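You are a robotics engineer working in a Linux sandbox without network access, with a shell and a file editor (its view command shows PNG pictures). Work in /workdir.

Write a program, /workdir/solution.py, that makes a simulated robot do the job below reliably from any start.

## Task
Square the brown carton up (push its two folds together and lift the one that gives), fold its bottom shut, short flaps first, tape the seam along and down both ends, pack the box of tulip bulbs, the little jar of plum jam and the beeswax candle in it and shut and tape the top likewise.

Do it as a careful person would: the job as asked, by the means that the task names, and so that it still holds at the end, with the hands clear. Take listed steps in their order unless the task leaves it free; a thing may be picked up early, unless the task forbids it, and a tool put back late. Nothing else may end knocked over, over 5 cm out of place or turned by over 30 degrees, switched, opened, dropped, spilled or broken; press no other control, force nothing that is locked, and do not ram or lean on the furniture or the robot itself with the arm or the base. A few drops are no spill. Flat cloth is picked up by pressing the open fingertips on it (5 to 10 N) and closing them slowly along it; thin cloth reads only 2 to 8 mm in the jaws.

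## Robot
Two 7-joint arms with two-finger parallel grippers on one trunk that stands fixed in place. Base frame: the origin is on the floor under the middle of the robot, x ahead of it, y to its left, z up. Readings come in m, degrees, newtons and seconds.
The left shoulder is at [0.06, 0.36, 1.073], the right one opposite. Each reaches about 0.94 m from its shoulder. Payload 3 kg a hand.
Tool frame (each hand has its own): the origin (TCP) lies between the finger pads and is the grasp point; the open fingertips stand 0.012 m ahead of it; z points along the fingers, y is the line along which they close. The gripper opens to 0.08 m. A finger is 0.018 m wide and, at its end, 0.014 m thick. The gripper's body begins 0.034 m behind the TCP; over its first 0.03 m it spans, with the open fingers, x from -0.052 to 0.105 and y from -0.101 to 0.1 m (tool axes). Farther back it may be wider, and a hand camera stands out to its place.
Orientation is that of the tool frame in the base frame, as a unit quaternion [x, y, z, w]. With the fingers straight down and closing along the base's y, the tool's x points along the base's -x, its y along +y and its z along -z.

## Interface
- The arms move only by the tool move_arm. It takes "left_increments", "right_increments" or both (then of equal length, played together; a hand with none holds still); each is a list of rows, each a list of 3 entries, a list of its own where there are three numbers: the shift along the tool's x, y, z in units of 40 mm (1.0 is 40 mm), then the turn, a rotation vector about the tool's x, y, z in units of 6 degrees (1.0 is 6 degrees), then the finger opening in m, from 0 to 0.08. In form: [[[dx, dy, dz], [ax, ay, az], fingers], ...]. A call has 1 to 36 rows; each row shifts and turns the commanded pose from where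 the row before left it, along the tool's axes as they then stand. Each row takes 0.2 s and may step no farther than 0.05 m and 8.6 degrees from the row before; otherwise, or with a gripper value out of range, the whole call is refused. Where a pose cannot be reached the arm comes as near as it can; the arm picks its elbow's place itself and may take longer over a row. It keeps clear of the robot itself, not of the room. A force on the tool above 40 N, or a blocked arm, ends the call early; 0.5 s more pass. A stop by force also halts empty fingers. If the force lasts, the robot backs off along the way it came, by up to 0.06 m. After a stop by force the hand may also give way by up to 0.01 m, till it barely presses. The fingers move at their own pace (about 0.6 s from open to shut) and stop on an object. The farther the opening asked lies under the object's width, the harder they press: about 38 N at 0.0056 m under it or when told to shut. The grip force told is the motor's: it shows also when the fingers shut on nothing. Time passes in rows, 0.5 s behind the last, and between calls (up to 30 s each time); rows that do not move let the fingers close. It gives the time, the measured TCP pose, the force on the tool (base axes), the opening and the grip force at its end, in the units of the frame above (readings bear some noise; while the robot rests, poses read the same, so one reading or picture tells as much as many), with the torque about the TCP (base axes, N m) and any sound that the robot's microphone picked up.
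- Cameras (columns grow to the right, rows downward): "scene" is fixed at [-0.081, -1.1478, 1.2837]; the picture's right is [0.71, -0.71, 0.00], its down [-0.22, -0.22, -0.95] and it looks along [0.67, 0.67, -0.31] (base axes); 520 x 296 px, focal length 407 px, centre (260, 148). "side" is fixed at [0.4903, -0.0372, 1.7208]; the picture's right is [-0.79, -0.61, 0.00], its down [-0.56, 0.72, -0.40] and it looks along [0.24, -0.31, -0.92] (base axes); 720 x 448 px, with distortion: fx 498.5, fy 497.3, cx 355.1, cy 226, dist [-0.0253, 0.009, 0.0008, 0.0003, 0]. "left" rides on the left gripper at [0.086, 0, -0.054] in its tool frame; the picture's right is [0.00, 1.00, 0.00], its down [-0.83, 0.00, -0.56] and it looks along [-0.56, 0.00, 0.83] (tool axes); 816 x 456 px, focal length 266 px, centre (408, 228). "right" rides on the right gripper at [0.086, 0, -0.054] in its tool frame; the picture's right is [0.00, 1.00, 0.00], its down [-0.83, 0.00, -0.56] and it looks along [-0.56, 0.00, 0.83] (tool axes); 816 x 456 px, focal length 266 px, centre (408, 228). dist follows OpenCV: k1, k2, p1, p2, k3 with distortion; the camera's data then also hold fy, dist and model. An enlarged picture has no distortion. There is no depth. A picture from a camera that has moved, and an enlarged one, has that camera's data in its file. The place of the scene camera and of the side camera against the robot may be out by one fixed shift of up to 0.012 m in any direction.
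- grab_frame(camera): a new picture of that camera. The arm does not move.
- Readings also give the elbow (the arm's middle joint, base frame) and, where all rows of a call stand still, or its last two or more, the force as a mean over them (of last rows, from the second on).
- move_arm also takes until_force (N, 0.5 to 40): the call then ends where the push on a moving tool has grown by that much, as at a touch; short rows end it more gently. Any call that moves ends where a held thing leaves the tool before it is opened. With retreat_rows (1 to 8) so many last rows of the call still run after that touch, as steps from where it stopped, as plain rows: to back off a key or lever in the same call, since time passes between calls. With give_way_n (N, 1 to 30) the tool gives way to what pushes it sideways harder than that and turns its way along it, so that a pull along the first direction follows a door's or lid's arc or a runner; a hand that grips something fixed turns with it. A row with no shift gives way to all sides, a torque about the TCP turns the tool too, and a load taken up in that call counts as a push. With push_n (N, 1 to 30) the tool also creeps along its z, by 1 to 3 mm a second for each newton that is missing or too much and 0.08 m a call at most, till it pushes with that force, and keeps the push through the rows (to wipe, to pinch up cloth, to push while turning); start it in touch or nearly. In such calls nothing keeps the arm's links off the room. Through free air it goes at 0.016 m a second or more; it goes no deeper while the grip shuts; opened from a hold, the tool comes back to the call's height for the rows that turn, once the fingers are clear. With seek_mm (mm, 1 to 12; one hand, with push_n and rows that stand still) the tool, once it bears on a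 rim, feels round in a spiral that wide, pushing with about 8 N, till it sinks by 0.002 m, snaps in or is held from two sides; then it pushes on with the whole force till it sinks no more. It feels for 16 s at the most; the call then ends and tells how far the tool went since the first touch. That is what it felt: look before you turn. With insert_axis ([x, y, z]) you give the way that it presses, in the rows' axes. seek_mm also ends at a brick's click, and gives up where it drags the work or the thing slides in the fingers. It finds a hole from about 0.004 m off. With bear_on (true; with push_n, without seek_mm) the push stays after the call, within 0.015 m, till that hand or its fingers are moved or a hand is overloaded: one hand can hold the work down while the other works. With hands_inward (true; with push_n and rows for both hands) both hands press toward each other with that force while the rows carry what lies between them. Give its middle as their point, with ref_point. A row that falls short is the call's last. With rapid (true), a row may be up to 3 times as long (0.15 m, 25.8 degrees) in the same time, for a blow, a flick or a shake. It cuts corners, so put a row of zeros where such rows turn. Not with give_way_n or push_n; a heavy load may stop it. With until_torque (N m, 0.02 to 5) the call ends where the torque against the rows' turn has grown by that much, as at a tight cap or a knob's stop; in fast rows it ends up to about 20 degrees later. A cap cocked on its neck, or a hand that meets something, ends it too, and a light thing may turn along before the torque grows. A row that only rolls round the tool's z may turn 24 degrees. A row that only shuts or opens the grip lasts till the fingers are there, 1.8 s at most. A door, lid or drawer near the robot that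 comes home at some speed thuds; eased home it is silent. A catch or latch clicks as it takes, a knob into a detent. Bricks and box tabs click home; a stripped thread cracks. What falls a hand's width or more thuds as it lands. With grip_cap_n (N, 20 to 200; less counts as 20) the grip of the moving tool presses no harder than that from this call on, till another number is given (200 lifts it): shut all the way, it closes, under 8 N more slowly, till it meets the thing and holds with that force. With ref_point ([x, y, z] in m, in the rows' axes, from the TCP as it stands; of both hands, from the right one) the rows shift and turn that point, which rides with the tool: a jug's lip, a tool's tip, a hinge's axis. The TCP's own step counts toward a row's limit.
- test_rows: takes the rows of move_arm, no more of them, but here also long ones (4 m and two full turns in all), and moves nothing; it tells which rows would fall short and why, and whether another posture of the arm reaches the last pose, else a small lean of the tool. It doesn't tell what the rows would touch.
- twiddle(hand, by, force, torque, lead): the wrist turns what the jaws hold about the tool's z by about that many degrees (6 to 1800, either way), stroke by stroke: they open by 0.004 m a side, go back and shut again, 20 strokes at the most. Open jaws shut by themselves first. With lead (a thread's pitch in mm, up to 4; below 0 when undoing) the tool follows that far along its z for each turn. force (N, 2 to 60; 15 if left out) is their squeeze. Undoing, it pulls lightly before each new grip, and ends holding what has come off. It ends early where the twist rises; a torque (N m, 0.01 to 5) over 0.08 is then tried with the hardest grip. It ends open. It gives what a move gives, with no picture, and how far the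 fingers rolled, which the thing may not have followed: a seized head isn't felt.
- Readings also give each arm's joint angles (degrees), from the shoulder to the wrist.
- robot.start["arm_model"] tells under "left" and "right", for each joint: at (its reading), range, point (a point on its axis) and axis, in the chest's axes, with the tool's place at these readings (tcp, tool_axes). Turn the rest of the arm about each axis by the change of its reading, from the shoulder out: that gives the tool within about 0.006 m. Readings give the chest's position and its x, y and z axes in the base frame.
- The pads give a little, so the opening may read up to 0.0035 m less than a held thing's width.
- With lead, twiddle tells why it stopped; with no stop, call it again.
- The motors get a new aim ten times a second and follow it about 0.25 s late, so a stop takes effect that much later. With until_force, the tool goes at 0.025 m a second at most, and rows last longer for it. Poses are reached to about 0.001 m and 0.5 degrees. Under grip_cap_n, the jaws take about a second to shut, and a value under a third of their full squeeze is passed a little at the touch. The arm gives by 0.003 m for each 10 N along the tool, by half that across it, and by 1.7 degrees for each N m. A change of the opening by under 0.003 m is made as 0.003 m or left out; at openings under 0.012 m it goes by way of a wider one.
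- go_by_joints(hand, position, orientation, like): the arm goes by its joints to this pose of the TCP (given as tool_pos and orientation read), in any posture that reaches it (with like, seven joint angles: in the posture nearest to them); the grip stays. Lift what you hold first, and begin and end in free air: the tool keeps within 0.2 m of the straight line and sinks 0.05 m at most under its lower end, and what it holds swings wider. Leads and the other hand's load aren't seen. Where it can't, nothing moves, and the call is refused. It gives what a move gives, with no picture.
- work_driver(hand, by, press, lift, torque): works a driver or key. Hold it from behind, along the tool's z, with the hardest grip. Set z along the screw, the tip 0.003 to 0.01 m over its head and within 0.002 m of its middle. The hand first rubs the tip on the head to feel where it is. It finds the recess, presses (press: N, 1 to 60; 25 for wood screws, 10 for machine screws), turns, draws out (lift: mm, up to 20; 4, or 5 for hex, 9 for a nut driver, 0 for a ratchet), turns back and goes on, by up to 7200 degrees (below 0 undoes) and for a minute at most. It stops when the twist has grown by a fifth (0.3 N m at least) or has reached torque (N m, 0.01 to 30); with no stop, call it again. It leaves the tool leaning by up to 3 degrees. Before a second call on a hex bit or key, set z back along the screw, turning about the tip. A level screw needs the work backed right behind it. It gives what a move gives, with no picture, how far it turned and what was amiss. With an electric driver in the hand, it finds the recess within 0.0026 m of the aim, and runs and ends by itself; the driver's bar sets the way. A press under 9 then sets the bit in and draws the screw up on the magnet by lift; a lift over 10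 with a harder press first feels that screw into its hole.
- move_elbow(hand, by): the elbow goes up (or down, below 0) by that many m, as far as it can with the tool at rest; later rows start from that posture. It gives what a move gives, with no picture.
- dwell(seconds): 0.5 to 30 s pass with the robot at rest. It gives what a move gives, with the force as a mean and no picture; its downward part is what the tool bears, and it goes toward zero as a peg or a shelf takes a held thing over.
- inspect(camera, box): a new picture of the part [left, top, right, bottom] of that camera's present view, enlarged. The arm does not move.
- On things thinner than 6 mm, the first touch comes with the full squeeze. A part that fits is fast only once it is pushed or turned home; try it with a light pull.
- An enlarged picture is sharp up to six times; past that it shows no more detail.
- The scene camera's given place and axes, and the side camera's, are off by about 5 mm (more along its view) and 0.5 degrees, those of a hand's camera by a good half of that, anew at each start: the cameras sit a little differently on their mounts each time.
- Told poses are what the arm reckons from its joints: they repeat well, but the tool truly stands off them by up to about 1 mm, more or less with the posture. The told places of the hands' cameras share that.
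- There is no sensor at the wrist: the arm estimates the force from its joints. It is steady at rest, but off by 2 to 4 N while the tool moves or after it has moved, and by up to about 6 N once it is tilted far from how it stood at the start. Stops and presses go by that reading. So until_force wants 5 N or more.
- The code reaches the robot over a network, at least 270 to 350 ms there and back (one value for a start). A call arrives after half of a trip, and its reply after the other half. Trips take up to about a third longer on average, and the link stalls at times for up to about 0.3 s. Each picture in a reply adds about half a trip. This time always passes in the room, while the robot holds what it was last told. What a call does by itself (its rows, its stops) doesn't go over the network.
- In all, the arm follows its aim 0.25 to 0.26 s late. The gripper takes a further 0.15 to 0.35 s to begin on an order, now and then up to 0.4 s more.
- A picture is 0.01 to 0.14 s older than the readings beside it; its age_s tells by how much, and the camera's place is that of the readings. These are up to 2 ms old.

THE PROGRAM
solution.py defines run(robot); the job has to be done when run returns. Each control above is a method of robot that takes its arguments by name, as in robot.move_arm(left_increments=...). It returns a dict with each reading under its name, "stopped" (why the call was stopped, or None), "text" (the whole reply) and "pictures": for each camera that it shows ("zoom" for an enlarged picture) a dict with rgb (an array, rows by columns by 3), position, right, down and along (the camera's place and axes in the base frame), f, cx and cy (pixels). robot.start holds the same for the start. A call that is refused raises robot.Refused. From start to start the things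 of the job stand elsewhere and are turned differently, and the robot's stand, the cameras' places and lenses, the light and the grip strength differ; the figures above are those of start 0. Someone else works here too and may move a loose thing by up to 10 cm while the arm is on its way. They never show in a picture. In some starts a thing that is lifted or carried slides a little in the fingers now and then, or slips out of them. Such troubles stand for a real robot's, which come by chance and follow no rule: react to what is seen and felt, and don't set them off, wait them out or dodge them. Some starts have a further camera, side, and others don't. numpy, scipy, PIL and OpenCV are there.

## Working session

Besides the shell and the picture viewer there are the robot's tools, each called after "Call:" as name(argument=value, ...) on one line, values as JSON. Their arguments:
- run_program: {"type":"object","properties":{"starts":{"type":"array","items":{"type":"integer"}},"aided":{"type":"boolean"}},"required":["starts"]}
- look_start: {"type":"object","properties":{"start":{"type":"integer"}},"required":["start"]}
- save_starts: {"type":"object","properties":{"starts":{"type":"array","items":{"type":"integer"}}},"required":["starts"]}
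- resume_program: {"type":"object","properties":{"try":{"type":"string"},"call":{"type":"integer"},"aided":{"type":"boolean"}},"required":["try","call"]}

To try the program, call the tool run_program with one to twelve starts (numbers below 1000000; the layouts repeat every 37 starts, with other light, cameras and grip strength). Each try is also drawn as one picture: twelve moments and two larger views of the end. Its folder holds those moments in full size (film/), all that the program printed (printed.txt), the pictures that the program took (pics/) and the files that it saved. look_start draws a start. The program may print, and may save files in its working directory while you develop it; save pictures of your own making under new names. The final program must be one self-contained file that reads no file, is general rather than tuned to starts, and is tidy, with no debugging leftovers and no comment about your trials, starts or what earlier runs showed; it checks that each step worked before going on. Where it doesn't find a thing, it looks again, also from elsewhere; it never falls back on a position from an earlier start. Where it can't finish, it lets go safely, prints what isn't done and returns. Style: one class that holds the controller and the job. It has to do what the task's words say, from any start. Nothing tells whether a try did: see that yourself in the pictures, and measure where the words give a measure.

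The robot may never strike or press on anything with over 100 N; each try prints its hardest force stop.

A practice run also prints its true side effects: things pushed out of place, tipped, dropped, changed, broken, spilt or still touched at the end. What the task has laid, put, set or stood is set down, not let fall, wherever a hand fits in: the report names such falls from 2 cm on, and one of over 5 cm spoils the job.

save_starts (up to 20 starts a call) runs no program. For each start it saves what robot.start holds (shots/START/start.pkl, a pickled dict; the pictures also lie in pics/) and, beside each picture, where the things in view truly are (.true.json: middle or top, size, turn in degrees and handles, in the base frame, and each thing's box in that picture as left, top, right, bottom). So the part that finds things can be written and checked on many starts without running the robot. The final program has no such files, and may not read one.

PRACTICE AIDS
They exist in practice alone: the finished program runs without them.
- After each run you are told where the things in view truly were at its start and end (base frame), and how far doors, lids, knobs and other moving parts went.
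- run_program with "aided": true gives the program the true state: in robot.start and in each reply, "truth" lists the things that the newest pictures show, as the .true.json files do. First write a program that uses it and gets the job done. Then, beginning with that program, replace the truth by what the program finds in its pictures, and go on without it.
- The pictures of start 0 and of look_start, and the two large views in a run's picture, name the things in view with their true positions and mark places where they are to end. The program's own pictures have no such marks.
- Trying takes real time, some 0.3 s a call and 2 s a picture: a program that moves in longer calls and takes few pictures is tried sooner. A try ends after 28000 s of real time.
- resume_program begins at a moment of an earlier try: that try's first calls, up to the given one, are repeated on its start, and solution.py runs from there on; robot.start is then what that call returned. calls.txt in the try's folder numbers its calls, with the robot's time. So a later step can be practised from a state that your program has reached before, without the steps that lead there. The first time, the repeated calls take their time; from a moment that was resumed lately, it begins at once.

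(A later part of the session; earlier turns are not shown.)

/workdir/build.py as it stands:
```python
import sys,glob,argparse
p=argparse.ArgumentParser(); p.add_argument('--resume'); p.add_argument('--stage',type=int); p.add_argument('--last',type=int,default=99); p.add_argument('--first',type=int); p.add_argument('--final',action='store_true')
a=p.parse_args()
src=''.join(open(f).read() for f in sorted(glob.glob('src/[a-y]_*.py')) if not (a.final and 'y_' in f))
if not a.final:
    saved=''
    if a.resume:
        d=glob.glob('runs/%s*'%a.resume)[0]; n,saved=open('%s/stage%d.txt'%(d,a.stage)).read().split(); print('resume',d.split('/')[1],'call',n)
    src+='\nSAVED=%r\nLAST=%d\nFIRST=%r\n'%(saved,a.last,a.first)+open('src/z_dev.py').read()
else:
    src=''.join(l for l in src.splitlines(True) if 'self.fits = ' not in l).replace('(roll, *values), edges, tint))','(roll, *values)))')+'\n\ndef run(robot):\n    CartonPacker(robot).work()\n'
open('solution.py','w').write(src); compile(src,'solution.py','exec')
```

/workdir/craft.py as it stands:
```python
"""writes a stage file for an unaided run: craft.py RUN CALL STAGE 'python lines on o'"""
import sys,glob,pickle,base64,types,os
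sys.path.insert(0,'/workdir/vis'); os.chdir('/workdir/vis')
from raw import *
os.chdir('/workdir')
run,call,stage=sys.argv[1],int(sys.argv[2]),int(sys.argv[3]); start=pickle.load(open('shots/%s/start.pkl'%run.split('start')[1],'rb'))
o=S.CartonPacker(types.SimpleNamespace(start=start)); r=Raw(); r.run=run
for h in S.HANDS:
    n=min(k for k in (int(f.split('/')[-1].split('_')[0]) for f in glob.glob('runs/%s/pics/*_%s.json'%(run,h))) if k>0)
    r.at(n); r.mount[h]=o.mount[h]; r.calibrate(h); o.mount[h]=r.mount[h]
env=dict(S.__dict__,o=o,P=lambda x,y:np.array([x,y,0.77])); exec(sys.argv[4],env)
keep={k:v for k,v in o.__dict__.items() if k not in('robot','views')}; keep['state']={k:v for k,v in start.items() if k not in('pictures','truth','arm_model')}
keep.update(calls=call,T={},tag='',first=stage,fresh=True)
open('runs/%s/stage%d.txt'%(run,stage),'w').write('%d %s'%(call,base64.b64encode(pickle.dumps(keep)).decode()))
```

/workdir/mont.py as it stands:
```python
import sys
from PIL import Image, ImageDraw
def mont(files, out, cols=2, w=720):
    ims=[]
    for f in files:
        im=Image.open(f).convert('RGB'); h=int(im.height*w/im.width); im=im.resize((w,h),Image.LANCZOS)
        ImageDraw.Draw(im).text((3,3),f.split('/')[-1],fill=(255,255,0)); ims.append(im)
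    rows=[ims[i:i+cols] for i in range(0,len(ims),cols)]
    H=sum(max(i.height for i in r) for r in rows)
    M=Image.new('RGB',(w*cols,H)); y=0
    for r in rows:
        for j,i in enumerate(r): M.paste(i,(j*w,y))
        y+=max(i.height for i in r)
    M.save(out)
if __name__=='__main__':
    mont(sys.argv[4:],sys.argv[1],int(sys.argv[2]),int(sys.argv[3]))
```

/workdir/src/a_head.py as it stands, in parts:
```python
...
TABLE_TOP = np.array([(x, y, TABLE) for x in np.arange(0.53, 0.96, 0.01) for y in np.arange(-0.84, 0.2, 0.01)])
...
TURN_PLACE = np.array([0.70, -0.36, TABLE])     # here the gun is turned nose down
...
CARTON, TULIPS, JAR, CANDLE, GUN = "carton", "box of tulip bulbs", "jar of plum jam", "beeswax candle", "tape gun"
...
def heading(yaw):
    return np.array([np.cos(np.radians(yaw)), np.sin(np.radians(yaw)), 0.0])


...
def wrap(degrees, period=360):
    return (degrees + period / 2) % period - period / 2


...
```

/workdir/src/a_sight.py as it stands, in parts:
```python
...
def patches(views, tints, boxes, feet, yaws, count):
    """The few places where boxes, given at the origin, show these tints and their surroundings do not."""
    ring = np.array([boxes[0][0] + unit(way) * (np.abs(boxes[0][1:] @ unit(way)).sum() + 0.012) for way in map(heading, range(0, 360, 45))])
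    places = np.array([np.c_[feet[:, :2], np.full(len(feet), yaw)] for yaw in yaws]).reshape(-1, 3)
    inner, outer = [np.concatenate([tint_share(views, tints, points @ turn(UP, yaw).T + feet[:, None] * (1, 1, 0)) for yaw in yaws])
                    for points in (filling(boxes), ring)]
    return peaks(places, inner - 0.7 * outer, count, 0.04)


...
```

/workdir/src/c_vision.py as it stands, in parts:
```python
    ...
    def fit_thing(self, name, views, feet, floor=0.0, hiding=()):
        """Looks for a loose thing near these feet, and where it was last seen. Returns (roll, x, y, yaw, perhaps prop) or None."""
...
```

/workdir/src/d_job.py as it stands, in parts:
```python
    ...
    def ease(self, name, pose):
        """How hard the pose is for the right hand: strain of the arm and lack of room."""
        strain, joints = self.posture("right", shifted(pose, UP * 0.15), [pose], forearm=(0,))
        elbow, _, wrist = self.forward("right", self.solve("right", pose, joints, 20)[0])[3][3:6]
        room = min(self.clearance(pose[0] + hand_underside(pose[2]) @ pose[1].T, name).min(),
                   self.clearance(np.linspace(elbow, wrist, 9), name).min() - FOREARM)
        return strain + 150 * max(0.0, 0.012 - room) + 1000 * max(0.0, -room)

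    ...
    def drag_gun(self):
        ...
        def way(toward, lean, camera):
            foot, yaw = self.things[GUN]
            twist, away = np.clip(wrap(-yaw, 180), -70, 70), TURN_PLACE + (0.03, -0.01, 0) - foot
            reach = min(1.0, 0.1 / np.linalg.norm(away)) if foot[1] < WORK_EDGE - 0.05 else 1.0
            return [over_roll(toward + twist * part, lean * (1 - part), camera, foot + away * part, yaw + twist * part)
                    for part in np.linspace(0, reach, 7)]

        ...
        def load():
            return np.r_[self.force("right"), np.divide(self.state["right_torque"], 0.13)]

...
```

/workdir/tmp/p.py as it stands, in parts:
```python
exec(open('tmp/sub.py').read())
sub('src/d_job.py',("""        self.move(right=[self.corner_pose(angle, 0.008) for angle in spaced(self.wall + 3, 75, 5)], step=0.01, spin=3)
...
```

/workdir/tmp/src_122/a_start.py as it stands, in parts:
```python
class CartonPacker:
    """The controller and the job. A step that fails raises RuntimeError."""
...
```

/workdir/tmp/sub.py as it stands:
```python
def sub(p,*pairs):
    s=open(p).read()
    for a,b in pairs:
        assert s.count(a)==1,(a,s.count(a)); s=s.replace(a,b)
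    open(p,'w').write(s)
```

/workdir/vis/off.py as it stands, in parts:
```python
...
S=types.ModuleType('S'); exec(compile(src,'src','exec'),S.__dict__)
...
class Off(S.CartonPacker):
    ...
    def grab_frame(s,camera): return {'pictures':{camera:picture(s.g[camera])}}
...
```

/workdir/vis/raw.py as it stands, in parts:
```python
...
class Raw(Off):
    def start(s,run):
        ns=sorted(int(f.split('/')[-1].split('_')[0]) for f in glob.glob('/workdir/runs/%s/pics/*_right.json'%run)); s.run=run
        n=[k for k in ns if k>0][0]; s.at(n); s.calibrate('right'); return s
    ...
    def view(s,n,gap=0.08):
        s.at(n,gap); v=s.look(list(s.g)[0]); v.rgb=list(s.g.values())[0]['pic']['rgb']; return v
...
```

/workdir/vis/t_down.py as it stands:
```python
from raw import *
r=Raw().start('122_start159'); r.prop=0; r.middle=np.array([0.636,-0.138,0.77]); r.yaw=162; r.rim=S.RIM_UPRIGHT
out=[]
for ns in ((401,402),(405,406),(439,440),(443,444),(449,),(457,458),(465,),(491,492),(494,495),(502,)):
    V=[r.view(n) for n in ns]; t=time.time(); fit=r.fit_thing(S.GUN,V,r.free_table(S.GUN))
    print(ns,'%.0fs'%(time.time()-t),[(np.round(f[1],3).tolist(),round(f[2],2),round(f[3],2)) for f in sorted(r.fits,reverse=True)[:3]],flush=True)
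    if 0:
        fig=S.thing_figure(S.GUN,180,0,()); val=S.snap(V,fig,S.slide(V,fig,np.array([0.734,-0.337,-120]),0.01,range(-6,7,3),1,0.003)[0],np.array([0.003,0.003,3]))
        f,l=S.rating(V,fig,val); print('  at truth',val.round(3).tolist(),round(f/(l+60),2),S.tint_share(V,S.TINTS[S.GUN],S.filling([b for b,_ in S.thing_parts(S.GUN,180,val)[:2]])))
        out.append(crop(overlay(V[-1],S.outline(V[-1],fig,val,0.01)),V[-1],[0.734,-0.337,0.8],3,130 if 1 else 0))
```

```bash
cd /workdir; cat src/a_start.py; sed -n '/def take_gun/,/def pack/p' src/d_job.py; sed -n '/def go/,$p' src/z_dev.py; python3 - <<'E'
import pickle,base64
n,s=open('/workdir/runs/110_start138/stage17.txt').read().split(); k=pickle.loads(base64.b64decode(s))
print({a:b for a,b in k.items() if a in('things','homes','packed','rim','middle','yaw','wall','flaps','grasp','held','rolls','prop')})
E
sed -n '335,361p' runs/122_start159/calls.txt | tr '\n' ';'
```

```text
class CartonPacker:
    """The controller and the job. A step that fails raises RuntimeError."""

    def __init__(self, robot):
        self.robot = robot
        self.state = robot.start
        self.arms = {hand: self.arm_model(hand) for hand in HANDS}
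        self.aim = {hand: (*self.pose(hand), OPEN) for hand in HANDS}
        self.held = None                # what the right hand holds
        self.clamping = False           # whether the carton is between both hands
        self.grasp = None, 0, 0.0       # what it took last, at what pitch and depth
        self.homes = {}                 # where each thing was first taken from
        self.things = {}                # name: (middle of its foot, yaw)
        self.rolls = dict.fromkeys(SHAPES, 0)   # how far a fall has rolled it over
        self.prop = 0.0                 # how far the gun's handle is propped up
        self.packed = set()
        self.middle = self.yaw = None   # the carton's foot
        self.wall = 2.0                 # the angle between its walls
        self.rim = None                 # height of the upper long flaps' hinges
        self.flaps = {}                 # the upper flaps' angles by outward direction; inward is positive
        self.views = []                 # the newest views of the carton
        self.mount = {hand: (self.state["pictures"][hand]["position"] - self.pose(hand)[0]) @ self.pose(hand)[1] for hand in HANDS}
    def take_gun(self):
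        """Picks the gun up. One that lies askew or beside the carton is lifted clear of it and turned right over its home."""
        self.pick(GUN)
        foot, yaw = self.things[GUN]
        if abs(wrap(yaw - self.homes[GUN][1])) > 30 or foot[1] > TURN_PLACE[1] + 0.04:
            self.rise(self.rim + 0.1, ["right"])
            self.move(right=shifted(self.aim["right"], heading(-90) * max(0.0, foot[1] - WORK_EDGE + 0.08)), step=0.025, slack=0.1)
            self.travel(right=self.gun_way(0)[:2], pace=0.6)

    def gun_way(self, lean):
        """The gun's way from its home to beside the carton, low over the table: level at first, then turning nose down."""
        level = [shifted(self.grasp_pose(GUN, *place, gap=0.0), UP * 0.085) for place in (self.homes[GUN], (TURN_PLACE, 0))]
        return level + [shifted(self.gun_pose(-0.12, 0.04, lean), -self.n * 0.19)]

    def leave_carton(self):
        """Takes the left hand off the carton, carries the gun home and eases the right arm."""
        self.move(left=[shifted(self.aim["left"], UP * up + self.n * out) for up, out in ((0.05, 0.02), (0.12, 0.2))], slack=0.05)
        self.hover(right=self.gun_way(CUTTING_LEAN)[::-1], step=0.025, spin=6, slack=0.03)
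        self.stand_down(GUN, *self.homes[GUN])
        self.state = self.robot.move_elbow(hand="right", by=0.3)
        joints = self.posture("right", self.aim["right"])[1]
        if np.abs(joints - self.joints("right")).max() > np.radians(30):
            self.by_joints("right", self.aim["right"], joints)

    def taped(self):
        """Looks whether there is tape along the seam and down both ends."""
        self.flaps = dict.fromkeys(FLAPS, 90.0)
        self.view_carton(bent=False)
        self.travel(left=self.rest_pose("left"))
        for side in (1, -1):
            self.travel(right=(self.middle + self.a * 0.14 * side + UP * (self.rim + 0.1), frame(-UP, self.a * side), OPEN))
            self.views.append(self.look("right"))
        return min(self.tape_shares(self.views)) > 0.5

    def tape(self):
        if min(self.flaps[90], self.flaps[270]) < 60 or not self.taped():
            self.make_gun_ready()
            self.put_straight()
            self.lay_tape()
            if not self.taped():
                raise RuntimeError("the tape does not cover the seam and both ends")

    def return_gun(self):
        """Sees to it that the gun lies where it was first taken from."""
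        (foot, yaw), (home, home_yaw) = self.things[GUN], self.homes[GUN]
        if np.linalg.norm(foot - home) > 0.025 or abs(wrap(yaw - home_yaw)) > 15 or self.rolls[GUN]:
            self.make_gun_ready()
            self.take_gun()
            self.stand_down(GUN, home, home_yaw)

    # ---------------------------------------------------------------- packing

    def pack(self, name):
    def go(s):
        steps = s.steps()
        for i in range(s.first, min(len(steps), LAST)):
            s.first = i
            keep = {k: v for k, v in s.__dict__.items() if k not in ("f", "pf", "robot", "t0", "now") and k not in SKIP}
            keep["state"] = {k: v for k, v in s.state.items() if k not in ("pictures", "truth", "arm_model")}
            open("stage%d.txt" % i, "w").write("%d %s" % (s.calls, base64.b64encode(pickle.dumps(keep)).decode()))
            s.out("=== stage", i, steps[i][0], "call", s.calls, "real %.0f" % (time.time() - s.t0))
            if not s.attempt(*steps[i]): s.out("GAVE UP"); s.let_go(); return
        s.out("=== end", s.calls)
        s.travel(*map(s.rest_pose, HANDS))
    def true_carton(s):
        T, rim = s.T, s.rim
        try:
            if rim is None:
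                y = T["brown carton inside"]["yaw"]; ax = T["brown carton front bottom flap"]["axis"]; y += wrap(np.degrees(np.arctan2(ax[1], ax[0])) - y, 180) / 2
                m = np.array([*T["brown carton"]["centre"][:2], 0.77]) + 0.07 * heading(y)
                return np.array([m[0], m[1], y, (s.now.get("brown carton left wall") or T["brown carton right wall"])["now"]])
            F = [T["brown carton %s %s flap" % (k, "top" if rim < 0.12 else "bottom")] for k in ("left", "right", "front", "back")]
            P = np.array([t["pivot"] for t in F]); m = P.mean(0); d = P[1] - P[0]
            y = s.yaw + wrap(np.degrees(np.arctan2(d[1], d[0])) - s.yaw, 180); d = P[3] - P[2]; w = (np.degrees(np.arctan2(d[1], d[0])) - y) % 180
            fl = {int(round((np.degrees(np.arctan2(*(p - m)[1::-1])) - y) / 90) % 4) * 90: t["now"] for t, p in zip(F, P)}
            return np.array([m[0], m[1], y, w] + [fl[k] for k in FLAPS])
        except KeyError: return None
    def fit_carton(s, views, guesses, bent):
        t0 = time.process_time(); ok = CartonPacker.fit_carton(s, views, guesses, bent); best, fits, q, length = s.fits
        v = fits[best]; t = s.true_carton() if s.yaw is not None else None; f = lambda v: " ".join("%.0f" % x for x in v)
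        o = "SEE carton %s best%d q%.2f L%.0f (%s) %.1f w%.0f [%s]" % (ok, best, q[best], length[best], f(v[:2] * 1000), v[2], v[3], f(v[4:]))
        if t is not None:
            e = v - t; e[2] = wrap(e[2]); bad = np.linalg.norm(e[:2]) > 0.004 or abs(e[2]) > 2 or abs(e[3]) > 5 or (len(e) > 4 and np.abs(e[4:]).max() > 12)
            o += " ERR(%.1f %.1f) %.1f w%.1f [%s]%s" % (e[0] * 1000, e[1] * 1000, e[2], e[3], f(e[4:]), " BAD" * int(bad))
        s.out(o + " cpu%.1f" % (time.process_time() - t0)); return ok
    def fit_thing(s, name, views, feet, *a):
        t0 = time.process_time(); fit = CartonPacker.fit_thing(s, name, views, feet, *a); o = "SEE %s" % name
        keep = fit
        if fit:
            o += " prop%.0f" % sum(fit[4:]) * (len(fit) > 4); fit = (*fit[1:4], fit[0])
            b = max(s.fits); o += " (%.0f %.0f) %.1f tip%d e%.2f t%.2f" % (fit[0] * 1000, fit[1] * 1000, fit[2], fit[3], b[2], b[3]); t = s.T.get(TN[name])
            if t:
                e = np.subtract(fit[:2], t["centre"][:2]); ey = wrap(fit[2] - t["yaw"], 360 if name == GUN else 180) * (name in (GUN, TULIPS))
                o += " ERR(%.1f %.1f) %.1f tilt%s z%.0f%s" % (e[0] * 1000, e[1] * 1000, ey, t.get("tilt"), t["centre"][2] * 1000 - 770, " BAD" * int(np.linalg.norm(e) > 0.006 or abs(ey) > 5))
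        else: t = s.T.get(TN[name], {}); o += " NONE BAD true %s y%s t%s" % (t.get("centre"), t.get("yaw"), t.get("tilt"))
        s.out(o + " cpu%.1f" % (time.process_time() - t0)); return keep
    def tape_shares(s, views):
        r = CartonPacker.tape_shares(s, views); s.out("SEE tape", np.round(r, 2), "BAD" * int(min(r) < 0.6)); return r
    def calibrate(s, hand):
        m = s.mount[hand]; CartonPacker.calibrate(s, hand); s.out("SEE mount", hand, np.round((s.mount[hand] - m) * 1000, 1))
SKIP = ("views", "fits")
def run(robot):
    Dev(robot).go()
{'held': None, 'grasp': ('tape gun', 0, 0.0), 'homes': {'tape gun': (array([ 0.819, -0.684,  0.77 ]), -12.3)}, 'things': {'tape gun': (array([ 0.819, -0.684,  0.77 ]), -12.3)}, 'rolls': {'box of tulip bulbs': 0, 'jar of plum jam': 0, 'beeswax candle': 0, 'tape gun': 0}, 'packed': {'beeswax candle', 'jar of plum jam', 'box of tulip bulbs'}, 'middle': array([ 0.638, -0.136,  0.77 ]), 'yaw': -18, 'wall': 90, 'rim': 0.098, 'flaps': {0: 90.0, 90: 90.0, 180: 90.0, 270: 90.0}}
335 902.3 s move_arm;336 907.3 s move_arm;337 909.9 s move_arm;338 910.2 s grab_frame;339 919.0 s move_arm;340 919.3 s grab_frame;341 931.0 s move_arm;342 933.2 s move_arm;343 935.2 s move_arm;344 936.4 s move_arm;345 938.4 s move_arm;346 942.6 s move_arm;347 947.4 s move_arm;348 949.2 s move_arm;349 950.6 s move_arm;350 952.2 s move_arm;351 957.4 s move_arm;352 957.7 s grab_frame;353 958.2 s grab_frame;354 962.0 s move_arm;355 966.0 s move_arm;356 966.3 s grab_frame;357 966.8 s grab_frame;358 998.9 s move_arm;359 999.2 s grab_frame;360 999.7 s grab_frame;361 1032.2 s move_arm;
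```

Call:
save_starts(starts=[159])

```text
shots/159: start.pkl, pics/000_scene.true.json, pics/000_right.true.json, pics/000_left.true.json, pics/000_side.true.json
```

```bash
cd /workdir; python3 craft.py 122_start159 350 16 'o.grasp=(GUN,0,0.0); o.homes={GUN:(P(0.745,-0.675),0.0)}; o.things=dict(o.homes); o.packed={CANDLE,JAR,TULIPS}; o.middle=P(0.636,-0.138); o.yaw=-18; o.wall=90; o.rim=RIM_UPRIGHT; o.flaps={0:88.,90:44.,180:88.,270:44.}'; python3 -c "
import json
for t in json.load(open('shots/159/pics/000_right.true.json')): 
    if 'gun' in str(t): print(str(t)[:200])"; python3 build.py --resume 122_start159 --stage 16; wc -l tmp/reg_*.txt
```

```text
resume 122_start159 call 350
  36 tmp/reg_new.txt
  42 tmp/reg_old.txt
  78 total
```

```bash
cd /workdir; grep -l "tape gun" shots/159/pics/*.true.json; python3 -c "
import json,glob
for f in glob.glob('shots/159/pics/*.true.json'):
    d=json.load(open(f)); d=d if isinstance(d,list) else [v for v in d.values() if isinstance(v,list)][0]
    for t in d:
        if 'gun' in str(t): print(str(t)[:200])"; cd vis; python3 - <<'E'
from raw import *
r=Raw().start('122_start159'); r.prop=0
print(r.fit_thing(S.GUN,[r.view(382,0.06)],S.TABLE_TOP[np.linalg.norm(S.TABLE_TOP[:,:2]-(0.74,-0.68),axis=1)<0.1]))
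E
```

```text
(0, np.float64(0.7135629149367868), np.float64(-0.6709866787853995), np.float64(356.3665961626302))
```

```bash
cd /workdir; python3 craft.py 122_start159 350 16 'o.grasp=(GUN,0,0.0); o.homes={GUN:(P(0.7136,-0.671),-3.6)}; o.things=dict(o.homes); o.packed={CANDLE,JAR,TULIPS}; o.middle=P(0.636,-0.138); o.yaw=-18; o.wall=90; o.rim=RIM_UPRIGHT; o.flaps={0:88.,90:44.,180:88.,270:44.}'; python3 build.py --resume 122_start159 --stage 16
```

```text
resume 122_start159 call 350
```

Call:
resume_program(try="122_start159", call=350, aided=true)

```text
start 159: the program ran to its end; ended at 3313 s after 681 calls; force stops 0; side effects: none; picture: runs/124_start159/film.png
truly, at the start (base frame, m): brown carton middle [0.708, -0.273, 0.772], turned -93.0 degrees; box of tulip bulbs middle [0.635, -0.053, 0.791], turned -28.0 degrees; brown carton inside top [0.666, -0.271, 0.843], turned -93.0 degrees; little jar of plum jam middle [0.72, -0.545, 0.804], turned -97.0 degrees; beeswax candle middle [0.732, -0.015, 0.797], turned -87.0 degrees; brown carton back bottom flap middle [0.616, -0.408, 0.781], turned to 0.0 degrees (shut 90.0, open 0.0); brown carton right bottom flap middle [0.619, -0.438, 0.774], turned to -0.0 degrees (shut 90.0, open 0.0); brown carton back wall middle [0.7, -0.413, 0.781], turned to 178.0 degrees (shut 90.0, open 0.0); brown carton front bottom flap middle [0.625, -0.268, 0.772], turned to 0.0 degrees (shut 90.0, open 0.0); brown carton left bottom flap middle [0.63, -0.238, 0.778], turned to 0.0 degrees (shut 90.0, open 0.0); brown carton back top flap middle [0.784, -0.418, 0.781], turned to 0.0 degrees (shut 90.0, open 0.0); brown carton left wall middle [0.71, -0.243, 0.778], turned to 2.0 degrees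 (shut 90.0, open 0.0)
truly, at the end (base frame, m): brown carton middle [0.618, -0.201, 0.82], turned 164.0 degrees; box of tulip bulbs middle [0.682, -0.139, 0.798], turned -77.0 degrees; brown carton inside top [0.638, -0.132, 0.778], turned 164.0 degrees; little jar of plum jam middle [0.585, -0.082, 0.811], turned 96.0 degrees; beeswax candle middle [0.583, -0.147, 0.804], turned 160.0 degrees; brown carton back top flap middle [0.645, -0.085, 0.894], turned to 44.5 degrees (shut 90.0, open 0.0); brown carton front top flap middle [0.625, -0.177, 0.894], turned to 43.6 degrees (shut 90.0, open 0.0); brown carton right top flap middle [0.572, -0.111, 0.865], turned to 88.5 degrees (shut 90.0, open 0.0); brown carton left top flap middle [0.698, -0.151, 0.865], turned to 88.4 degrees (shut 90.0, open 0.0); brown carton right wall middle [0.537, -0.103, 0.82], turned to 87.3 degrees (shut 90.0, open 0.0); brown carton back wall middle [0.652, -0.061, 0.82], turned to 92.7 degrees (shut 90.0, open 0.0); brown carton left wall middle [0.732, -0.16, 0.82], turned to 87.3 degrees (shut 90.0, open 0.0); brown carton back bottom flap middle [0.642, -0.096, 0.772], turned to 90.0 degrees (shut 90.0, open 0.0); brown carton front bottom flap middle [0.628, -0.167, 0.772], turned to 90.0 degrees (shut 90.0, open 0.0); brown carton left bottom flap middle [0.698, -0.151, 0.775], turned to 89.7 degrees (shut 90.0, open 0.0); teal tape gun middle [0.738, -0.371, 0.797], turned -180.0 degrees
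truly, parts that move: brown carton back bottom flap turns from 90 (shut) to 0 (open) degrees: 0 at the start, -3.6 to 90.3 on the way, 90 at the end; brown carton right bottom flap turns from 90 (shut) to 0 (open) degrees: -0 at the start, -0 to 133.2 on the way, 89.7 at the end; brown carton back wall turns from 90 (shut) to 0 (open) degrees: 178 at the start, 45 to 178 on the way, 92.7 at the end; brown carton front bottom flap turns from 90 (shut) to 0 (open) degrees: 0 at the start, -0.2 to 90.5 on the way, 90 at the end; brown carton left bottom flap turns from 90 (shut) to 0 (open) degrees: 0 at the start, 0 to 131.9 on the way, 89.7 at the end; brown carton back top flap turns from 90 (shut) to 0 (open) degrees: 0 at the start, -111.3 to 90.2 on the way, 44.5 at the end; brown carton left wall turns from 90 (shut) to 0 (open) degrees: 2 at the start, 2 to 135 on the way, 87.3 at the end; brown carton left top flap turns from 90 (shut) to 0 (open) degrees: 0 at the start, -106.6 to 103.2 on the way, 88.4 at the end
Trying to tape the top: could not take hold of the tape gun
Trying to tape the top: could not take hold of the tape gun
Trying to tape the top: could not take hold of the tape gun
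Trying to tape the top: could not take hold of the tape gun
Trying to tape the top: could not take hold of the tape gun
Trying to tape the top: could not take hold of the tape gun
```

```bash
cd /workdir; ./lc '124*' . 62 150; wc -l tmp/reg_*.txt
```

```text
runs/124_start159 01:47
#351 t957 travel>swing |L p(676 -15 1038) F(-1 0 -1) g80.0 |R p(596 -262 1038) F(-0 0 2) g80.0
SEE carton True best0 q0.52 L3972 (634 -135) -17.6 w93 [91 46 90 44] ERR(0.4 0.1) -0.2 w0.1 [2 2 2 1]
#354 t961 survey>rise |L p(676 -16 1070) F(-1 0 -2) g80.0 |R p(597 -262 1071) F(1 -0 1) g80.0
#355 t965 travel>swing |L p(550 -31 1101) F(-2 0 -1) g80.0 |R p(549 -520 1100) F(-0 -1 1) g80.0
SEE tape gun NONE BAD true [0.896, -0.183, 0.802] y-92.0 t176
#358 t998 travel>swing |L p(700 -80 1099) F(-0 -0 -2) g80.0 |R p(701 -420 1100) F(1 0 -0) g80.0
SEE tape gun (899 -185) 262.2 tip180 e0.36 t0.45 ERR(3.2 -2.1) -5.8 tilt176 z32 BAD
#361 t1019 travel>swing |L p(449 300 1098) F(-1 0 -1) g80.0
=== stage 16 tape the top call 361 real 100
#362 t1021 travel>swing |L p(450 300 1100) F(-1 -2 -1) g80.0
#363 t1023 travel>swing |R p(760 -186 990) F(-0 0 -0) g80.0
SEE tape gun (899 -186) -98.7 tip180 e0.33 t0.44 ERR(3.0 -2.9) -6.7 tilt176 z32 BAD
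#365 t1034 travel>swing |R p(896 -218 971) F(-0 -1 -0) g40.0
#366 t1036 drag_gun>feel_down |R p(897 -219 911) F(1 -1 0) g40.0
#367 t1039 drag_gun>feel_down |R p(897 -218 852) F(2 -1 1) g40.0
#368 t1041 recover_gun>drag_gun |R p(898 -218 846) F(0 -2 -0) g39.9 STOP row 5 touch 
JUMP teal tape gun [0.897, -0.182, 0.802] -92.0 [0.745, -0.362, 0.8] -156.0 179
#369 t1048 recover_gun>drag_gun |R p(697 -384 840) F(1 2 4) g40.2
#370 t1050 survey>rise |R p(697 -385 1071) F(-0 1 0) g40.0
#371 t1053 travel>swing |L p(549 -31 1099) F(-1 -0 -0) g80.0 |R p(549 -520 1101) F(-1 1 1) g80.0
SEE tape gun (746 -361) 204.2 tip180 e0.48 t0.44 ERR(-0.6 -0.0) -0.8 tilt176 z27
#374 t1074 travel>swing |L p(450 301 1100) F(-2 1 0) g80.0
#375 t1078 travel>swing |L p(674 -10 1037) F(-2 -0 0) g80.0 |R p(593 -260 1037) F(-1 0 2) g80.0
SEE carton True best0 q0.51 L3949 (637 -133) -15.6 w93 [90 46 90 44] ERR(0.9 -0.5) 0.1 w-0.1 [2 2 1 0]
#378 t1084 travel>swing |L p(450 299 1101) F(-2 -1 0) g80.0
#379 t1087 travel>swing |R p(686 -361 990) F(0 0 0) g80.0
SEE tape gun (745 -362) 205.2 tip180 e0.48 t0.48 ERR(-2.4 -1.1) 0.2 tilt176 z27
#381 t1096 travel>swing |R p(714 -387 970) F(0 1 0) g40.0
#382 t1098 drag_gun>feel_down |R p(714 -386 910) F(0 0 1) g40.0
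#383 t1101 drag_gun>feel_down |R p(712 -387 850) F(-1 -0 1) g40.0
#384 t1103 recover_gun>drag_gun |R p(712 -387 842) F(0 -1 1) g40.0 STOP row 5 touch 
JUMP teal tape gun [0.749, -0.361, 0.799] -156.0 [0.737, -0.372, 0.8] -180.0 179
#385 t1106 recover_gun>drag_gun |R p(695 -380 840) F(2 -2 8) g39.8
#386 t1108 survey>rise |R p(692 -378 1070) F(-0 1 0) g40.0
#387 t1111 travel>swing |L p(550 -30 1100) F(-2 1 -1) g80.0 |R p(548 -520 1100) F(1 -1 1) g80.0
SEE tape gun (737 -374) 179.2 tip180 e0.35 t0.50 ERR(0.6 -2.3) -0.8 tilt176 z27
#390 t1132 travel>swing |L p(450 300 1099) F(-2 -0 -1) g80.0
#391 t1136 travel>swing |L p(673 -8 1038) F(-1 -1 -0) g80.0 |R p(602 -257 1037) F(-0 -1 1) g80.0
SEE carton True best0 q0.51 L3975 (637 -133) -15.7 w93 [89 46 87 44] ERR(0.9 -0.5) 0.0 w-0.1 [0 2 -2 0]
#394 t1143 travel>swing |L p(450 300 1100) F(-1 1 1) g80.0
#395 t1146 travel>swing |R p(677 -375 990) F(1 0 0) g80.0
SEE tape gun (735 -373) -179.6 tip180 e0.48 t0.49 ERR(-0.8 -1.4) 0.4 tilt176 z27
#397 t1155 travel>swing |R p(697 -383 970) F(0 1 1) g40.0
#398 t1157 drag_gun>feel_down |R p(697 -384 910) F(1 1 1) g40.0
#399 t1160 drag_gun>feel_down |R p(697 -384 850) F(0 -0 2) g40.0
#400 t1162 recover_gun>drag_gun |R p(698 -384 842) F(-1 -1 2) g40.0 STOP row 6 touch 
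#401 t1164 recover_gun>drag_gun |R p(697 -379 840) F(3 -3 10) g39.8
#402 t1166 survey>rise |R p(693 -378 1070) F(0 0 -1) g40.0
#403 t1169 travel>swing |L p(550 -30 1100) F(-1 0 1) g80.0 |R p(549 -520 1099) F(1 1 2) g80.0
SEE tape gun (734 -373) 179.6 tip180 e0.40 t0.46 ERR(-2.0 -2.8) -0.4 tilt176 z27
#406 t1190 travel>swing |L p(450 300 1099) F(-1 -1 -0) g80.0
#407 t1194 travel>swing |L p(673 -7 1039) F(-2 0 -2) g80.0 |R p(602 -258 1037) F(1 -0 -1) g80.0
SEE carton True best0 q0.51 L3950 (637 -133) -15.7 w93 [90 46 90 44] ERR(1.2 -0.8) 0.0 w-0.1 [2 1 2 0]
#410 t1201 travel>swing |L p(448 299 1099) F(-2 0 -2) g80.0
#411 t1204 travel>swing |R p(674 -373 990) F(-1 -0 0) g80.0
SEE tape gun (735 -371) 180.2 tip180 e0.49 t0.50 ERR(-1.0 -1.5) 0.2 tilt176 z27
#413 t1213 travel>swing |R p(697 -382 970) F(-1 1 1) g40.0
#414 t1214 drag_gun>feel_down |R p(697 -381 910) F(-0 0 -0) g40.0
#415 t1217 drag_gun>feel_down |R p(697 -381 850) F(0 1 1) g40.0
#416 t1219 recover_gun>drag_gun |R p(697 -381 842) F(0 1 2) g40.0 STOP row 6 touch 
#417 t1222 recover_gun>drag_gun |R p(696 -378 840) F(2 -0 8) g40.2
#418 t1224 survey>rise |R p(695 -378 1070) F(-1 0 0) g40.0
  158 tmp/reg_new.txt
  158 tmp/reg_old.txt
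  316 total
```

```bash
cd /workdir; join <(awk '{print $1"#"$2"#"$4, $3,$5,$6,$7,$8,$9}' tmp/reg_old.txt | sort) <(awk '{print $1"#"$2"#"$4, $6,$7,$8,$9}' tmp/reg_new.txt | sort) | awk '{o=$4; n=""; for(i=5;i<=NF;i++) if($i=="ok"||$i=="miss"||$i=="WRONG") n=$i; c[o">"n]++; if(o!="ok"||n!="ok") print} END{for(k in c) print k,c[k]}'; pgrep -f t_reg
cat > vis/t_feas.py <<'E'
import sys,pickle,types,time; from off import *
from functools import partial
o=S.CartonPacker(types.SimpleNamespace(start=pickle.load(open('/workdir/shots/159/start.pkl','rb')))); P=lambda x,y:np.array([x,y,0.77]); GUN=S.GUN
o.middle=P(0.636,-0.138); o.yaw=-18; o.wall=90
for goods in (0,1):
    o.rim=S.RIM_BOTTOM_UP if goods else S.RIM_UPRIGHT
    o.things={S.TULIPS:(P(0.6,-0.6),90),S.JAR:(P(0.69,-0.535),0),S.CANDLE:(P(0.8,-0.535),0)} if goods else {}
    for x in (0.73,0.68):
        for roll in (0,180,90,270):
            o.rolls[GUN]=roll; t=time.time()
            G=[partial(o.grasp_pose,GUN)] if roll==0 else [partial(o.on_end,t) for t in (0,180)] if roll==180 else [partial(o.astride_roll,*w) for w in ((0,-10),(0,-25),(180,5),(180,-10),(180,20))]
            print('goods',goods,'x',x,'roll %3d'%roll,' '.join('%5.1f'%min(99,min(o.ease(GUN,g(P(x,-0.37),yaw)) for g in G)) for yaw in range(0,360,30)),'%.0fs'%(time.time()-t),flush=True)
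E
cd vis; echo "                        $(for y in $(seq 0 30 330); do printf '%5d ' $y; done)"; python3 t_feas.py
```

```text
088_start23#143#tape_gun fit_near 176 miss ok e0.52 t0.36 d2
088_start23#145#tape_gun fit_near 176 miss ok e0.39 t0.40 d1
088_start23#155#tape_gun fit_near 176 miss ok e0.48 t0.57 d1
088_start23#157#tape_gun fit_near 176 miss miss
088_start23#225#tape_gun fit_near 176 miss miss
088_start23#227#tape_gun fit_near 176 miss miss
090_start27#296#jar_of_plum_jam survey 90 miss ok e0.39 t0.35 d2
090_start27#299#jar_of_plum_jam survey 90 WRONG e0.34 t0.30 d30 WRONG e0.35 t0.29 d30
090_start27#304#jar_of_plum_jam fit_near 90 miss ok e0.46 t0.25 d2
090_start27#306#jar_of_plum_jam fit_near 90 miss miss
098_start102#384#tape_gun fit_near 90 miss miss
098_start102#386#tape_gun fit_near 90 miss miss
100_start104#5#box_of_tulip_bulbs survey 0 ok e0.57 t0.32 d1 WRONG e0.35 t0.24 d2
100_start105#423#tape_gun survey 90 miss miss
100_start105#433#tape_gun fit_near 90 miss miss
100_start105#439#tape_gun survey 90 ok e0.47 t0.12 d3 miss
100_start105#471#tape_gun survey 90 miss miss
116_start147#207#tape_gun fit_near 90 WRONG e0.35 t0.73 d124 WRONG e0.37 t0.70 d122
116_start147#216#tape_gun survey 90 miss miss
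WRONG>WRONG 2
ok>miss 1
ok>ok 139
miss>miss 10
ok>WRONG 1
miss>ok 5
                            0    30    60    90   120   150   180   210   240   270   300   330 
goods 0 x 0.73 roll   0   0.1   0.0   0.0   0.0   0.1   0.1   0.3   0.8   1.8   8.5   0.2   0.1 0s
goods 0 x 0.73 roll 180   0.0   0.0   0.0   0.0   0.1   0.2   4.7   0.7   1.8  24.8  42.2  36.1 1s
goods 0 x 0.73 roll  90   0.0   0.0   0.0   0.0   0.0   0.0   0.0   0.0   0.0   0.0   0.0   0.0 2s
goods 0 x 0.73 roll 270   0.0   0.0   0.0   0.0   0.0   0.0   0.1   0.0   0.0   0.0   0.0   0.0 2s
goods 0 x 0.68 roll   0   0.1   0.0   0.0   0.0   0.0   0.1   0.2   0.5   1.9   9.8   0.2   0.1 0s
goods 0 x 0.68 roll 180   0.0   0.0   0.0   0.0   0.0   0.0   0.1   0.6  44.1  53.1  48.1  18.4 1s
goods 0 x 0.68 roll  90   0.0   0.0   0.0   0.0   0.0   0.0   0.0   0.0   0.0   0.0   0.0   0.0 2s
goods 0 x 0.68 roll 270   0.0   0.0   0.0   0.0   0.0   0.0   0.0   0.0   0.0   0.0   0.0   0.0 2s
goods 1 x 0.73 roll   0   0.1   0.0   4.9   0.0   0.1   0.1   0.3   0.8  63.4  37.9   0.2   0.1 0s
goods 1 x 0.73 roll 180   0.0   0.1  16.8  16.8  16.8   1.8   4.7   1.2  51.1  63.7  42.2  36.1 1s
goods 1 x 0.73 roll  90   0.0   0.0   0.0   0.0   0.0   0.0   0.0   0.0   0.0   0.0   0.0   0.0 2s
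goods 1 x 0.73 roll 270   0.0   0.0   0.0   0.0   0.0   0.0   0.1   0.0   0.5   0.0   0.0   0.0 2s
goods 1 x 0.68 roll   0   0.1   1.0   0.0   1.8   0.0   0.1   0.2   0.5  52.4  24.2   0.2   0.1 0s
goods 1 x 0.68 roll 180   0.0   0.0   8.7  16.8  25.5   1.0   0.1   0.6  44.4  53.1  48.1  18.4 1s
goods 1 x 0.68 roll  90   0.0   0.0   0.0   0.0   0.0   0.0   0.0   0.0   0.0   0.0   0.0   0.0 2s
goods 1 x 0.68 roll 270   0.0   0.0   0.0   0.0   0.0   0.0   0.0   0.0   0.2   0.0   0.0   0.0 2s
```

```bash
cd /workdir; cat > tmp/e.py <<'E'
exec(open('tmp/sub.py').read())
sub('src/d_job.py',
('''            twist, away = np.clip(wrap(-yaw, 180), -70, 70), TURN_PLACE + (0.03, -0.01, 0) - foot
''','''            twist = np.clip(wrap(-yaw, 180), -70, 70)
            away = TURN_PLACE + heading(-90) * 0.01 + heading(yaw + twist) * 0.03 - foot
'''))
sub('src/a_sight.py',
('''for way in map(heading, range(0, 360, 45))])
''','''for way in map(heading, range(0, 360, 45))])
    ring[:, 2] -= np.abs(boxes[0][1:, 2]).sum()
'''))
E
python3 tmp/e.py; cd vis; export OMP_NUM_THREADS=1 OPENBLAS_NUM_THREADS=1; (nohup python3 t_reg.py > ../tmp/reg_new2.txt 2>&1 &); python3 t_down.py | cut -c1-120
```

```text
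(401, 402) 51s []
(405, 406) 19s [([180.0, 0.898, -0.187, 262.248], np.float64(0.37), np.float32(0.47))]
(439, 440) 23s [([180.0, 0.897, -0.184, 264.074], np.float64(0.37), np.float32(0.44)), ([180.0, 0.897, -0.184, 264.095],
(443, 444) 49s []
(449,) 11s [([180.0, 0.898, -0.187, 260.646], np.float64(0.33), np.float32(0.46))]
(457, 458) 20s [([180.0, 0.729, -0.332, 250.107], np.float64(0.45), np.float32(0.34)), ([180.0, 0.729, -0.334, 250.34], 
(465,) 12s [([180.0, 0.73, -0.332, 250.408], np.float64(0.49), np.float32(0.39))]
(491, 492) 20s [([180.0, 0.732, -0.339, 238.808], np.float64(0.46), np.float32(0.4))]
(494, 495) 21s [([180.0, 0.734, -0.339, 239.373], np.float64(0.51), np.float32(0.33))]
(502,) 11s [([180.0, 0.734, -0.336, 238.683], np.float64(0.46), np.float32(0.43))]
```

```bash
cd /workdir; python3 build.py --resume 122_start159 --stage 16
```

```text
resume 122_start159 call 350
```

Call:
resume_program(try="122_start159", call=350, aided=true)

```text
start 159: the program ran to its end; ended at 1368 s after 125 calls; force stops 0; side effects: none; picture: runs/125_start159/film.png
truly, at the start (base frame, m): brown carton middle [0.708, -0.273, 0.772], turned -93.0 degrees; box of tulip bulbs middle [0.635, -0.053, 0.791], turned -28.0 degrees; brown carton inside top [0.666, -0.271, 0.843], turned -93.0 degrees; little jar of plum jam middle [0.72, -0.545, 0.804], turned -97.0 degrees; beeswax candle middle [0.732, -0.015, 0.797], turned -87.0 degrees; brown carton back bottom flap middle [0.616, -0.408, 0.781], turned to 0.0 degrees (shut 90.0, open 0.0); brown carton right bottom flap middle [0.619, -0.438, 0.774], turned to -0.0 degrees (shut 90.0, open 0.0); brown carton back wall middle [0.7, -0.413, 0.781], turned to 178.0 degrees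 (shut 90.0, open 0.0); brown carton front bottom flap middle [0.625, -0.268, 0.772], turned to 0.0 degrees (shut 90.0, open 0.0); brown carton left bottom flap middle [0.63, -0.238, 0.778], turned to 0.0 degrees (shut 90.0, open 0.0); brown carton back top flap middle [0.784, -0.418, 0.781], turned to 0.0 degrees (shut 90.0, open 0.0); brown carton left wall middle [0.71, -0.243, 0.778], turned to 2.0 degrees (shut 90.0, open 0.0)
truly, at the end (base frame, m): brown carton middle [0.621, -0.202, 0.82], turned 164.0 degrees; box of tulip bulbs middle [0.685, -0.14, 0.798], turned -77.0 degrees; brown carton front top flap middle [0.63, -0.168, 0.868], turned to 90.1 degrees (shut 90.0, open 0.0); teal tape gun middle [0.715, -0.671, 0.799], turned -3.0 degrees; brown carton right top flap middle [0.574, -0.113, 0.864], turned to 89.8 degrees (shut 90.0, open 0.0); brown carton left top flap middle [0.701, -0.151, 0.864], turned to 89.8 degrees (shut 90.0, open 0.0)
truly, parts that move: brown carton back bottom flap turns from 90 (shut) to 0 (open) degrees: 0 at the start, 0 to 0 on the way, 0 at the end; brown carton right bottom flap turns from 90 (shut) to 0 (open) degrees: -0 at the start, -0 to -0 on the way, -0 at the end; brown carton back wall turns from 90 (shut) to 0 (open) degrees: 178 at the start, 92.7 to 178 on the way, 92.7 at the end; brown carton front bottom flap turns from 90 (shut) to 0 (open) degrees: 0 at the start, 0 to 90 on the way, 90 at the end; brown carton left bottom flap turns from 90 (shut) to 0 (open) degrees: 0 at the start, 0 to 89.7 on the way, 89.7 at the end; brown carton back top flap turns from 90 (shut) to 0 (open) degrees: 0 at the start, 0 to 90.2 on the way, 90.1 at the end; brown carton left wall turns from 90 (shut) to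 0 (open) degrees: 2 at the start, 2 to 87.3 on the way, 87.3 at the end; brown carton front top flap turns from 90 (shut) to 0 (open) degrees: 43.5 at the start, 43.5 to 90.2 on the way, 90.1 at the end
```

```bash
cd /workdir; ./lc - . 400 150 | grep -E "SEE tape|JUMP|FAILED|===|flip_gun|BAD" | head -40;  join <(awk '{print $1"#"$2"#"$4, $3,$5,$6,$7,$8,$9}' tmp/reg_old.txt | sort) <(awk '{print $1"#"$2"#"$4, $6,$7,$8,$9}' tmp/reg_new2.txt | sort) | awk '{o=$4; n=""; for(i=5;i<=NF;i++) if($i=="ok"||$i=="miss"||$i=="WRONG") n=$i; c[o">"n]++; if(o!=n) print} END{for(k in c) print k,c[k]}'; pgrep -f t_reg
```

```text
SEE tape gun NONE BAD true [0.896, -0.183, 0.802] y-92.0 t176
SEE tape gun (899 -184) 262.1 tip180 e0.36 t0.48 ERR(3.1 -1.4) -5.9 tilt176 z32 BAD
=== stage 16 tape the top call 361 real 119
SEE tape gun (899 -185) -98.7 tip180 e0.33 t0.46 ERR(2.9 -2.3) -6.7 tilt176 z32 BAD
JUMP teal tape gun [0.897, -0.182, 0.802] -92.0 [0.679, -0.372, 0.799] -163.0 180
SEE tape gun (681 -373) 196.9 tip180 e0.40 t0.41 ERR(0.4 -1.5) -0.1 tilt176 z27
SEE tape gun (679 -373) -162.1 tip180 e0.47 t0.44 ERR(-1.6 -1.1) 0.9 tilt176 z27
#384 t1109 flip_gun>grip |R p(816 -348 792) F(-2 1 1) g22.1
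JUMP teal tape gun [0.681, -0.372, 0.798] -163.0 [0.778, -0.341, 0.982] -163.0 107
#385 t1115 recover_gun>flip_gun |R p(815 -348 1122) F(-0 0 -2) g22.1
JUMP teal tape gun [0.778, -0.341, 0.982] -163.0 [0.874, -0.361, 0.982] -1.0 78
JUMP teal tape gun [0.874, -0.361, 0.982] -1.0 [0.718, -0.358, 0.837] 0.0 16
#387 t1126 recover_gun>flip_gun |R p(578 -375 874) F(1 -0 -1) g22.1
JUMP teal tape gun [0.718, -0.358, 0.837] 0.0 [0.711, -0.358, 0.799] 0.0 1
#388 t1129 recover_gun>flip_gun |R p(565 -374 797) F(-0 -1 4) g22.1
#389 t1132 flip_gun>grip |R p(564 -374 799) F(-1 -0 1) g49.9
SEE tape gun (710 -359) 360.1 tip0 e0.46 t0.49 ERR(-0.1 -0.8) 0.1 tilt0 z29
SEE tape gun (709 -359) 359.3 tip0 e0.52 t0.66 ERR(-0.7 -0.9) -0.7 tilt0 z29
SEE tape gun (707 -358) -0.6 tip0 e0.42 t0.66 ERR(-2.8 -0.4) -0.6 tilt0 z29
SEE tape gun (714 -671) 356.5 tip0 e0.53 t0.79 ERR(-1.1 -0.5) -0.5 tilt0 z29
SEE tape [0.71 0.75 0.73 0.85] 
=== stage 17 put the tape gun back call 474 real 616
=== end 474
116_start147#219#tape_gun survey 90 ok e0.29 t0.38 d9 miss
WRONG>WRONG 1
ok>miss 1
ok>ok 49
miss>miss 2
21843
```

```bash
cd /workdir; sed -n 1,75p runs/122_start150/calls.txt | sed 's/ s move_arm/m/;s/ s grab_frame/G/' | tr '\n' ';'; ls runs/122_start150/pics | grep png | head -32 | tr '\n' ' '
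```

```text
1 1.9m;2 2.2G;3 3.5G;4 4.4G;5 4.9G;6 37.9m;7 41.7m;8 42.0G;9 45.2m;10 45.5G;11 50.3m;12 52.5m;13 54.1m;14 56.0m;15 57.4m;16 59.3m;17 63.0m;18 63.3G;19 63.9G;20 96.8m;21 100.8m;22 101.1G;23 104.4m;24 104.7G;25 109.7m;26 112.1m;27 113.9m;28 123.0m;29 124.6m;30 127.4m;31 128.8m;32 130.5m;33 130.8G;34 137.5m;35 137.8G;36 140.3m;37 140.6G;38 144.2m;39 146.3m;40 148.1m;41 149.6m;42 151.6m;43 156.1m;44 156.4G;45 156.9G;46 190.0m;47 196.8m;48 197.1G;49 199.6m;50 199.9G;51 203.6m;52 205.8m;53 207.7m;54 217.1m;55 218.7m;56 221.6m;57 222.8m;58 224.4m;59 224.7G;60 230.4m;61 230.7G;62 234.4m;63 236.2m;64 240.2m;65 242.0m;66 243.4m;67 243.7G;68 248.7m;69 249.0G;70 249.5G;71 253.9m;72 256.7m;73 260.3m;74 266.9m;75 269.5m;000_left.png 000_right.png 000_scene.png 000_side.png 002_left.png 003_right.png 004_left.png 005_right.png 009_right.png 012_right.png 023_left.png 024_right.png 028_right.png 031_right.png 043_right.png 046_right.png 048_right.png 057_left.png 058_right.png 062_right.png 064_right.png 075_right.png 078_right.png 085_right.png 087_left.png 088_right.png 098_right.png 117_left.png 118_right.png 131_left.png 132_right.png 135_left.png 
```

```bash
cd /workdir; P=runs/122_start150/pics; python3 mont.py tmp/m.png 3 520 $P/046_right.png $P/048_right.png $P/057_left.png $P/062_right.png $P/064_right.png $P/078_right.png
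```

```text
(no output)
```

View /workdir/tmp/m.png

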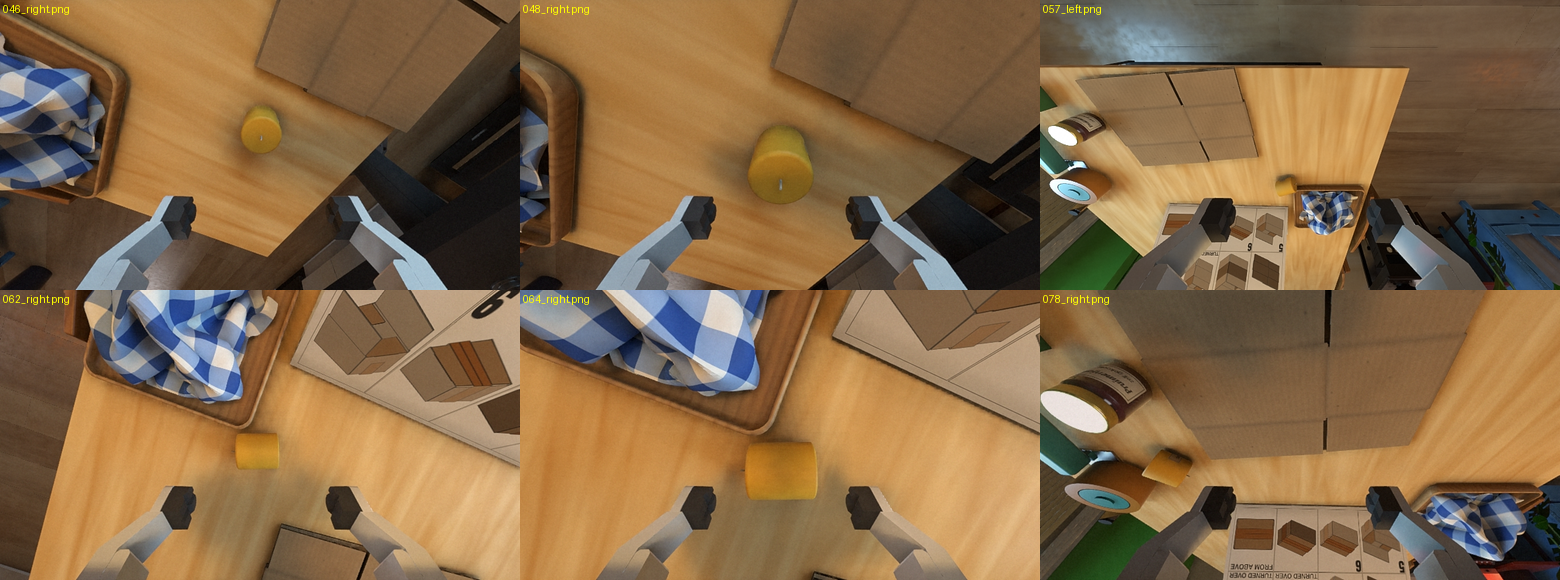

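```bash
cd /workdir; cat > solution.py <<'E'
def run(robot):
    def show(r):
        print([(t['centre'],t.get('tilt')) for t in r.get('truth',[]) if 'candle' in t['name']], r.get('right_tool_pos'), r.get('right_orientation'), r.get('right_wrist_force'), r.get('right_finger_gap'), r.get('stopped'))
    show(robot.start); show(robot.grab_frame(camera='right'))
    show(robot.move_arm(right_increments=[[[0,0,0],[0,0,0],0.0]],grip_cap_n=20)); show(robot.grab_frame(camera='right'))
E
sed -n '/def grip/,/def rise/p' src/b_motion.py
```

```text
    def grip(self, hand, gap, **options):
        self.move(**{hand: (*self.aim[hand][:2], gap)}, **options)

    def rise(self, height, hands=HANDS):
```

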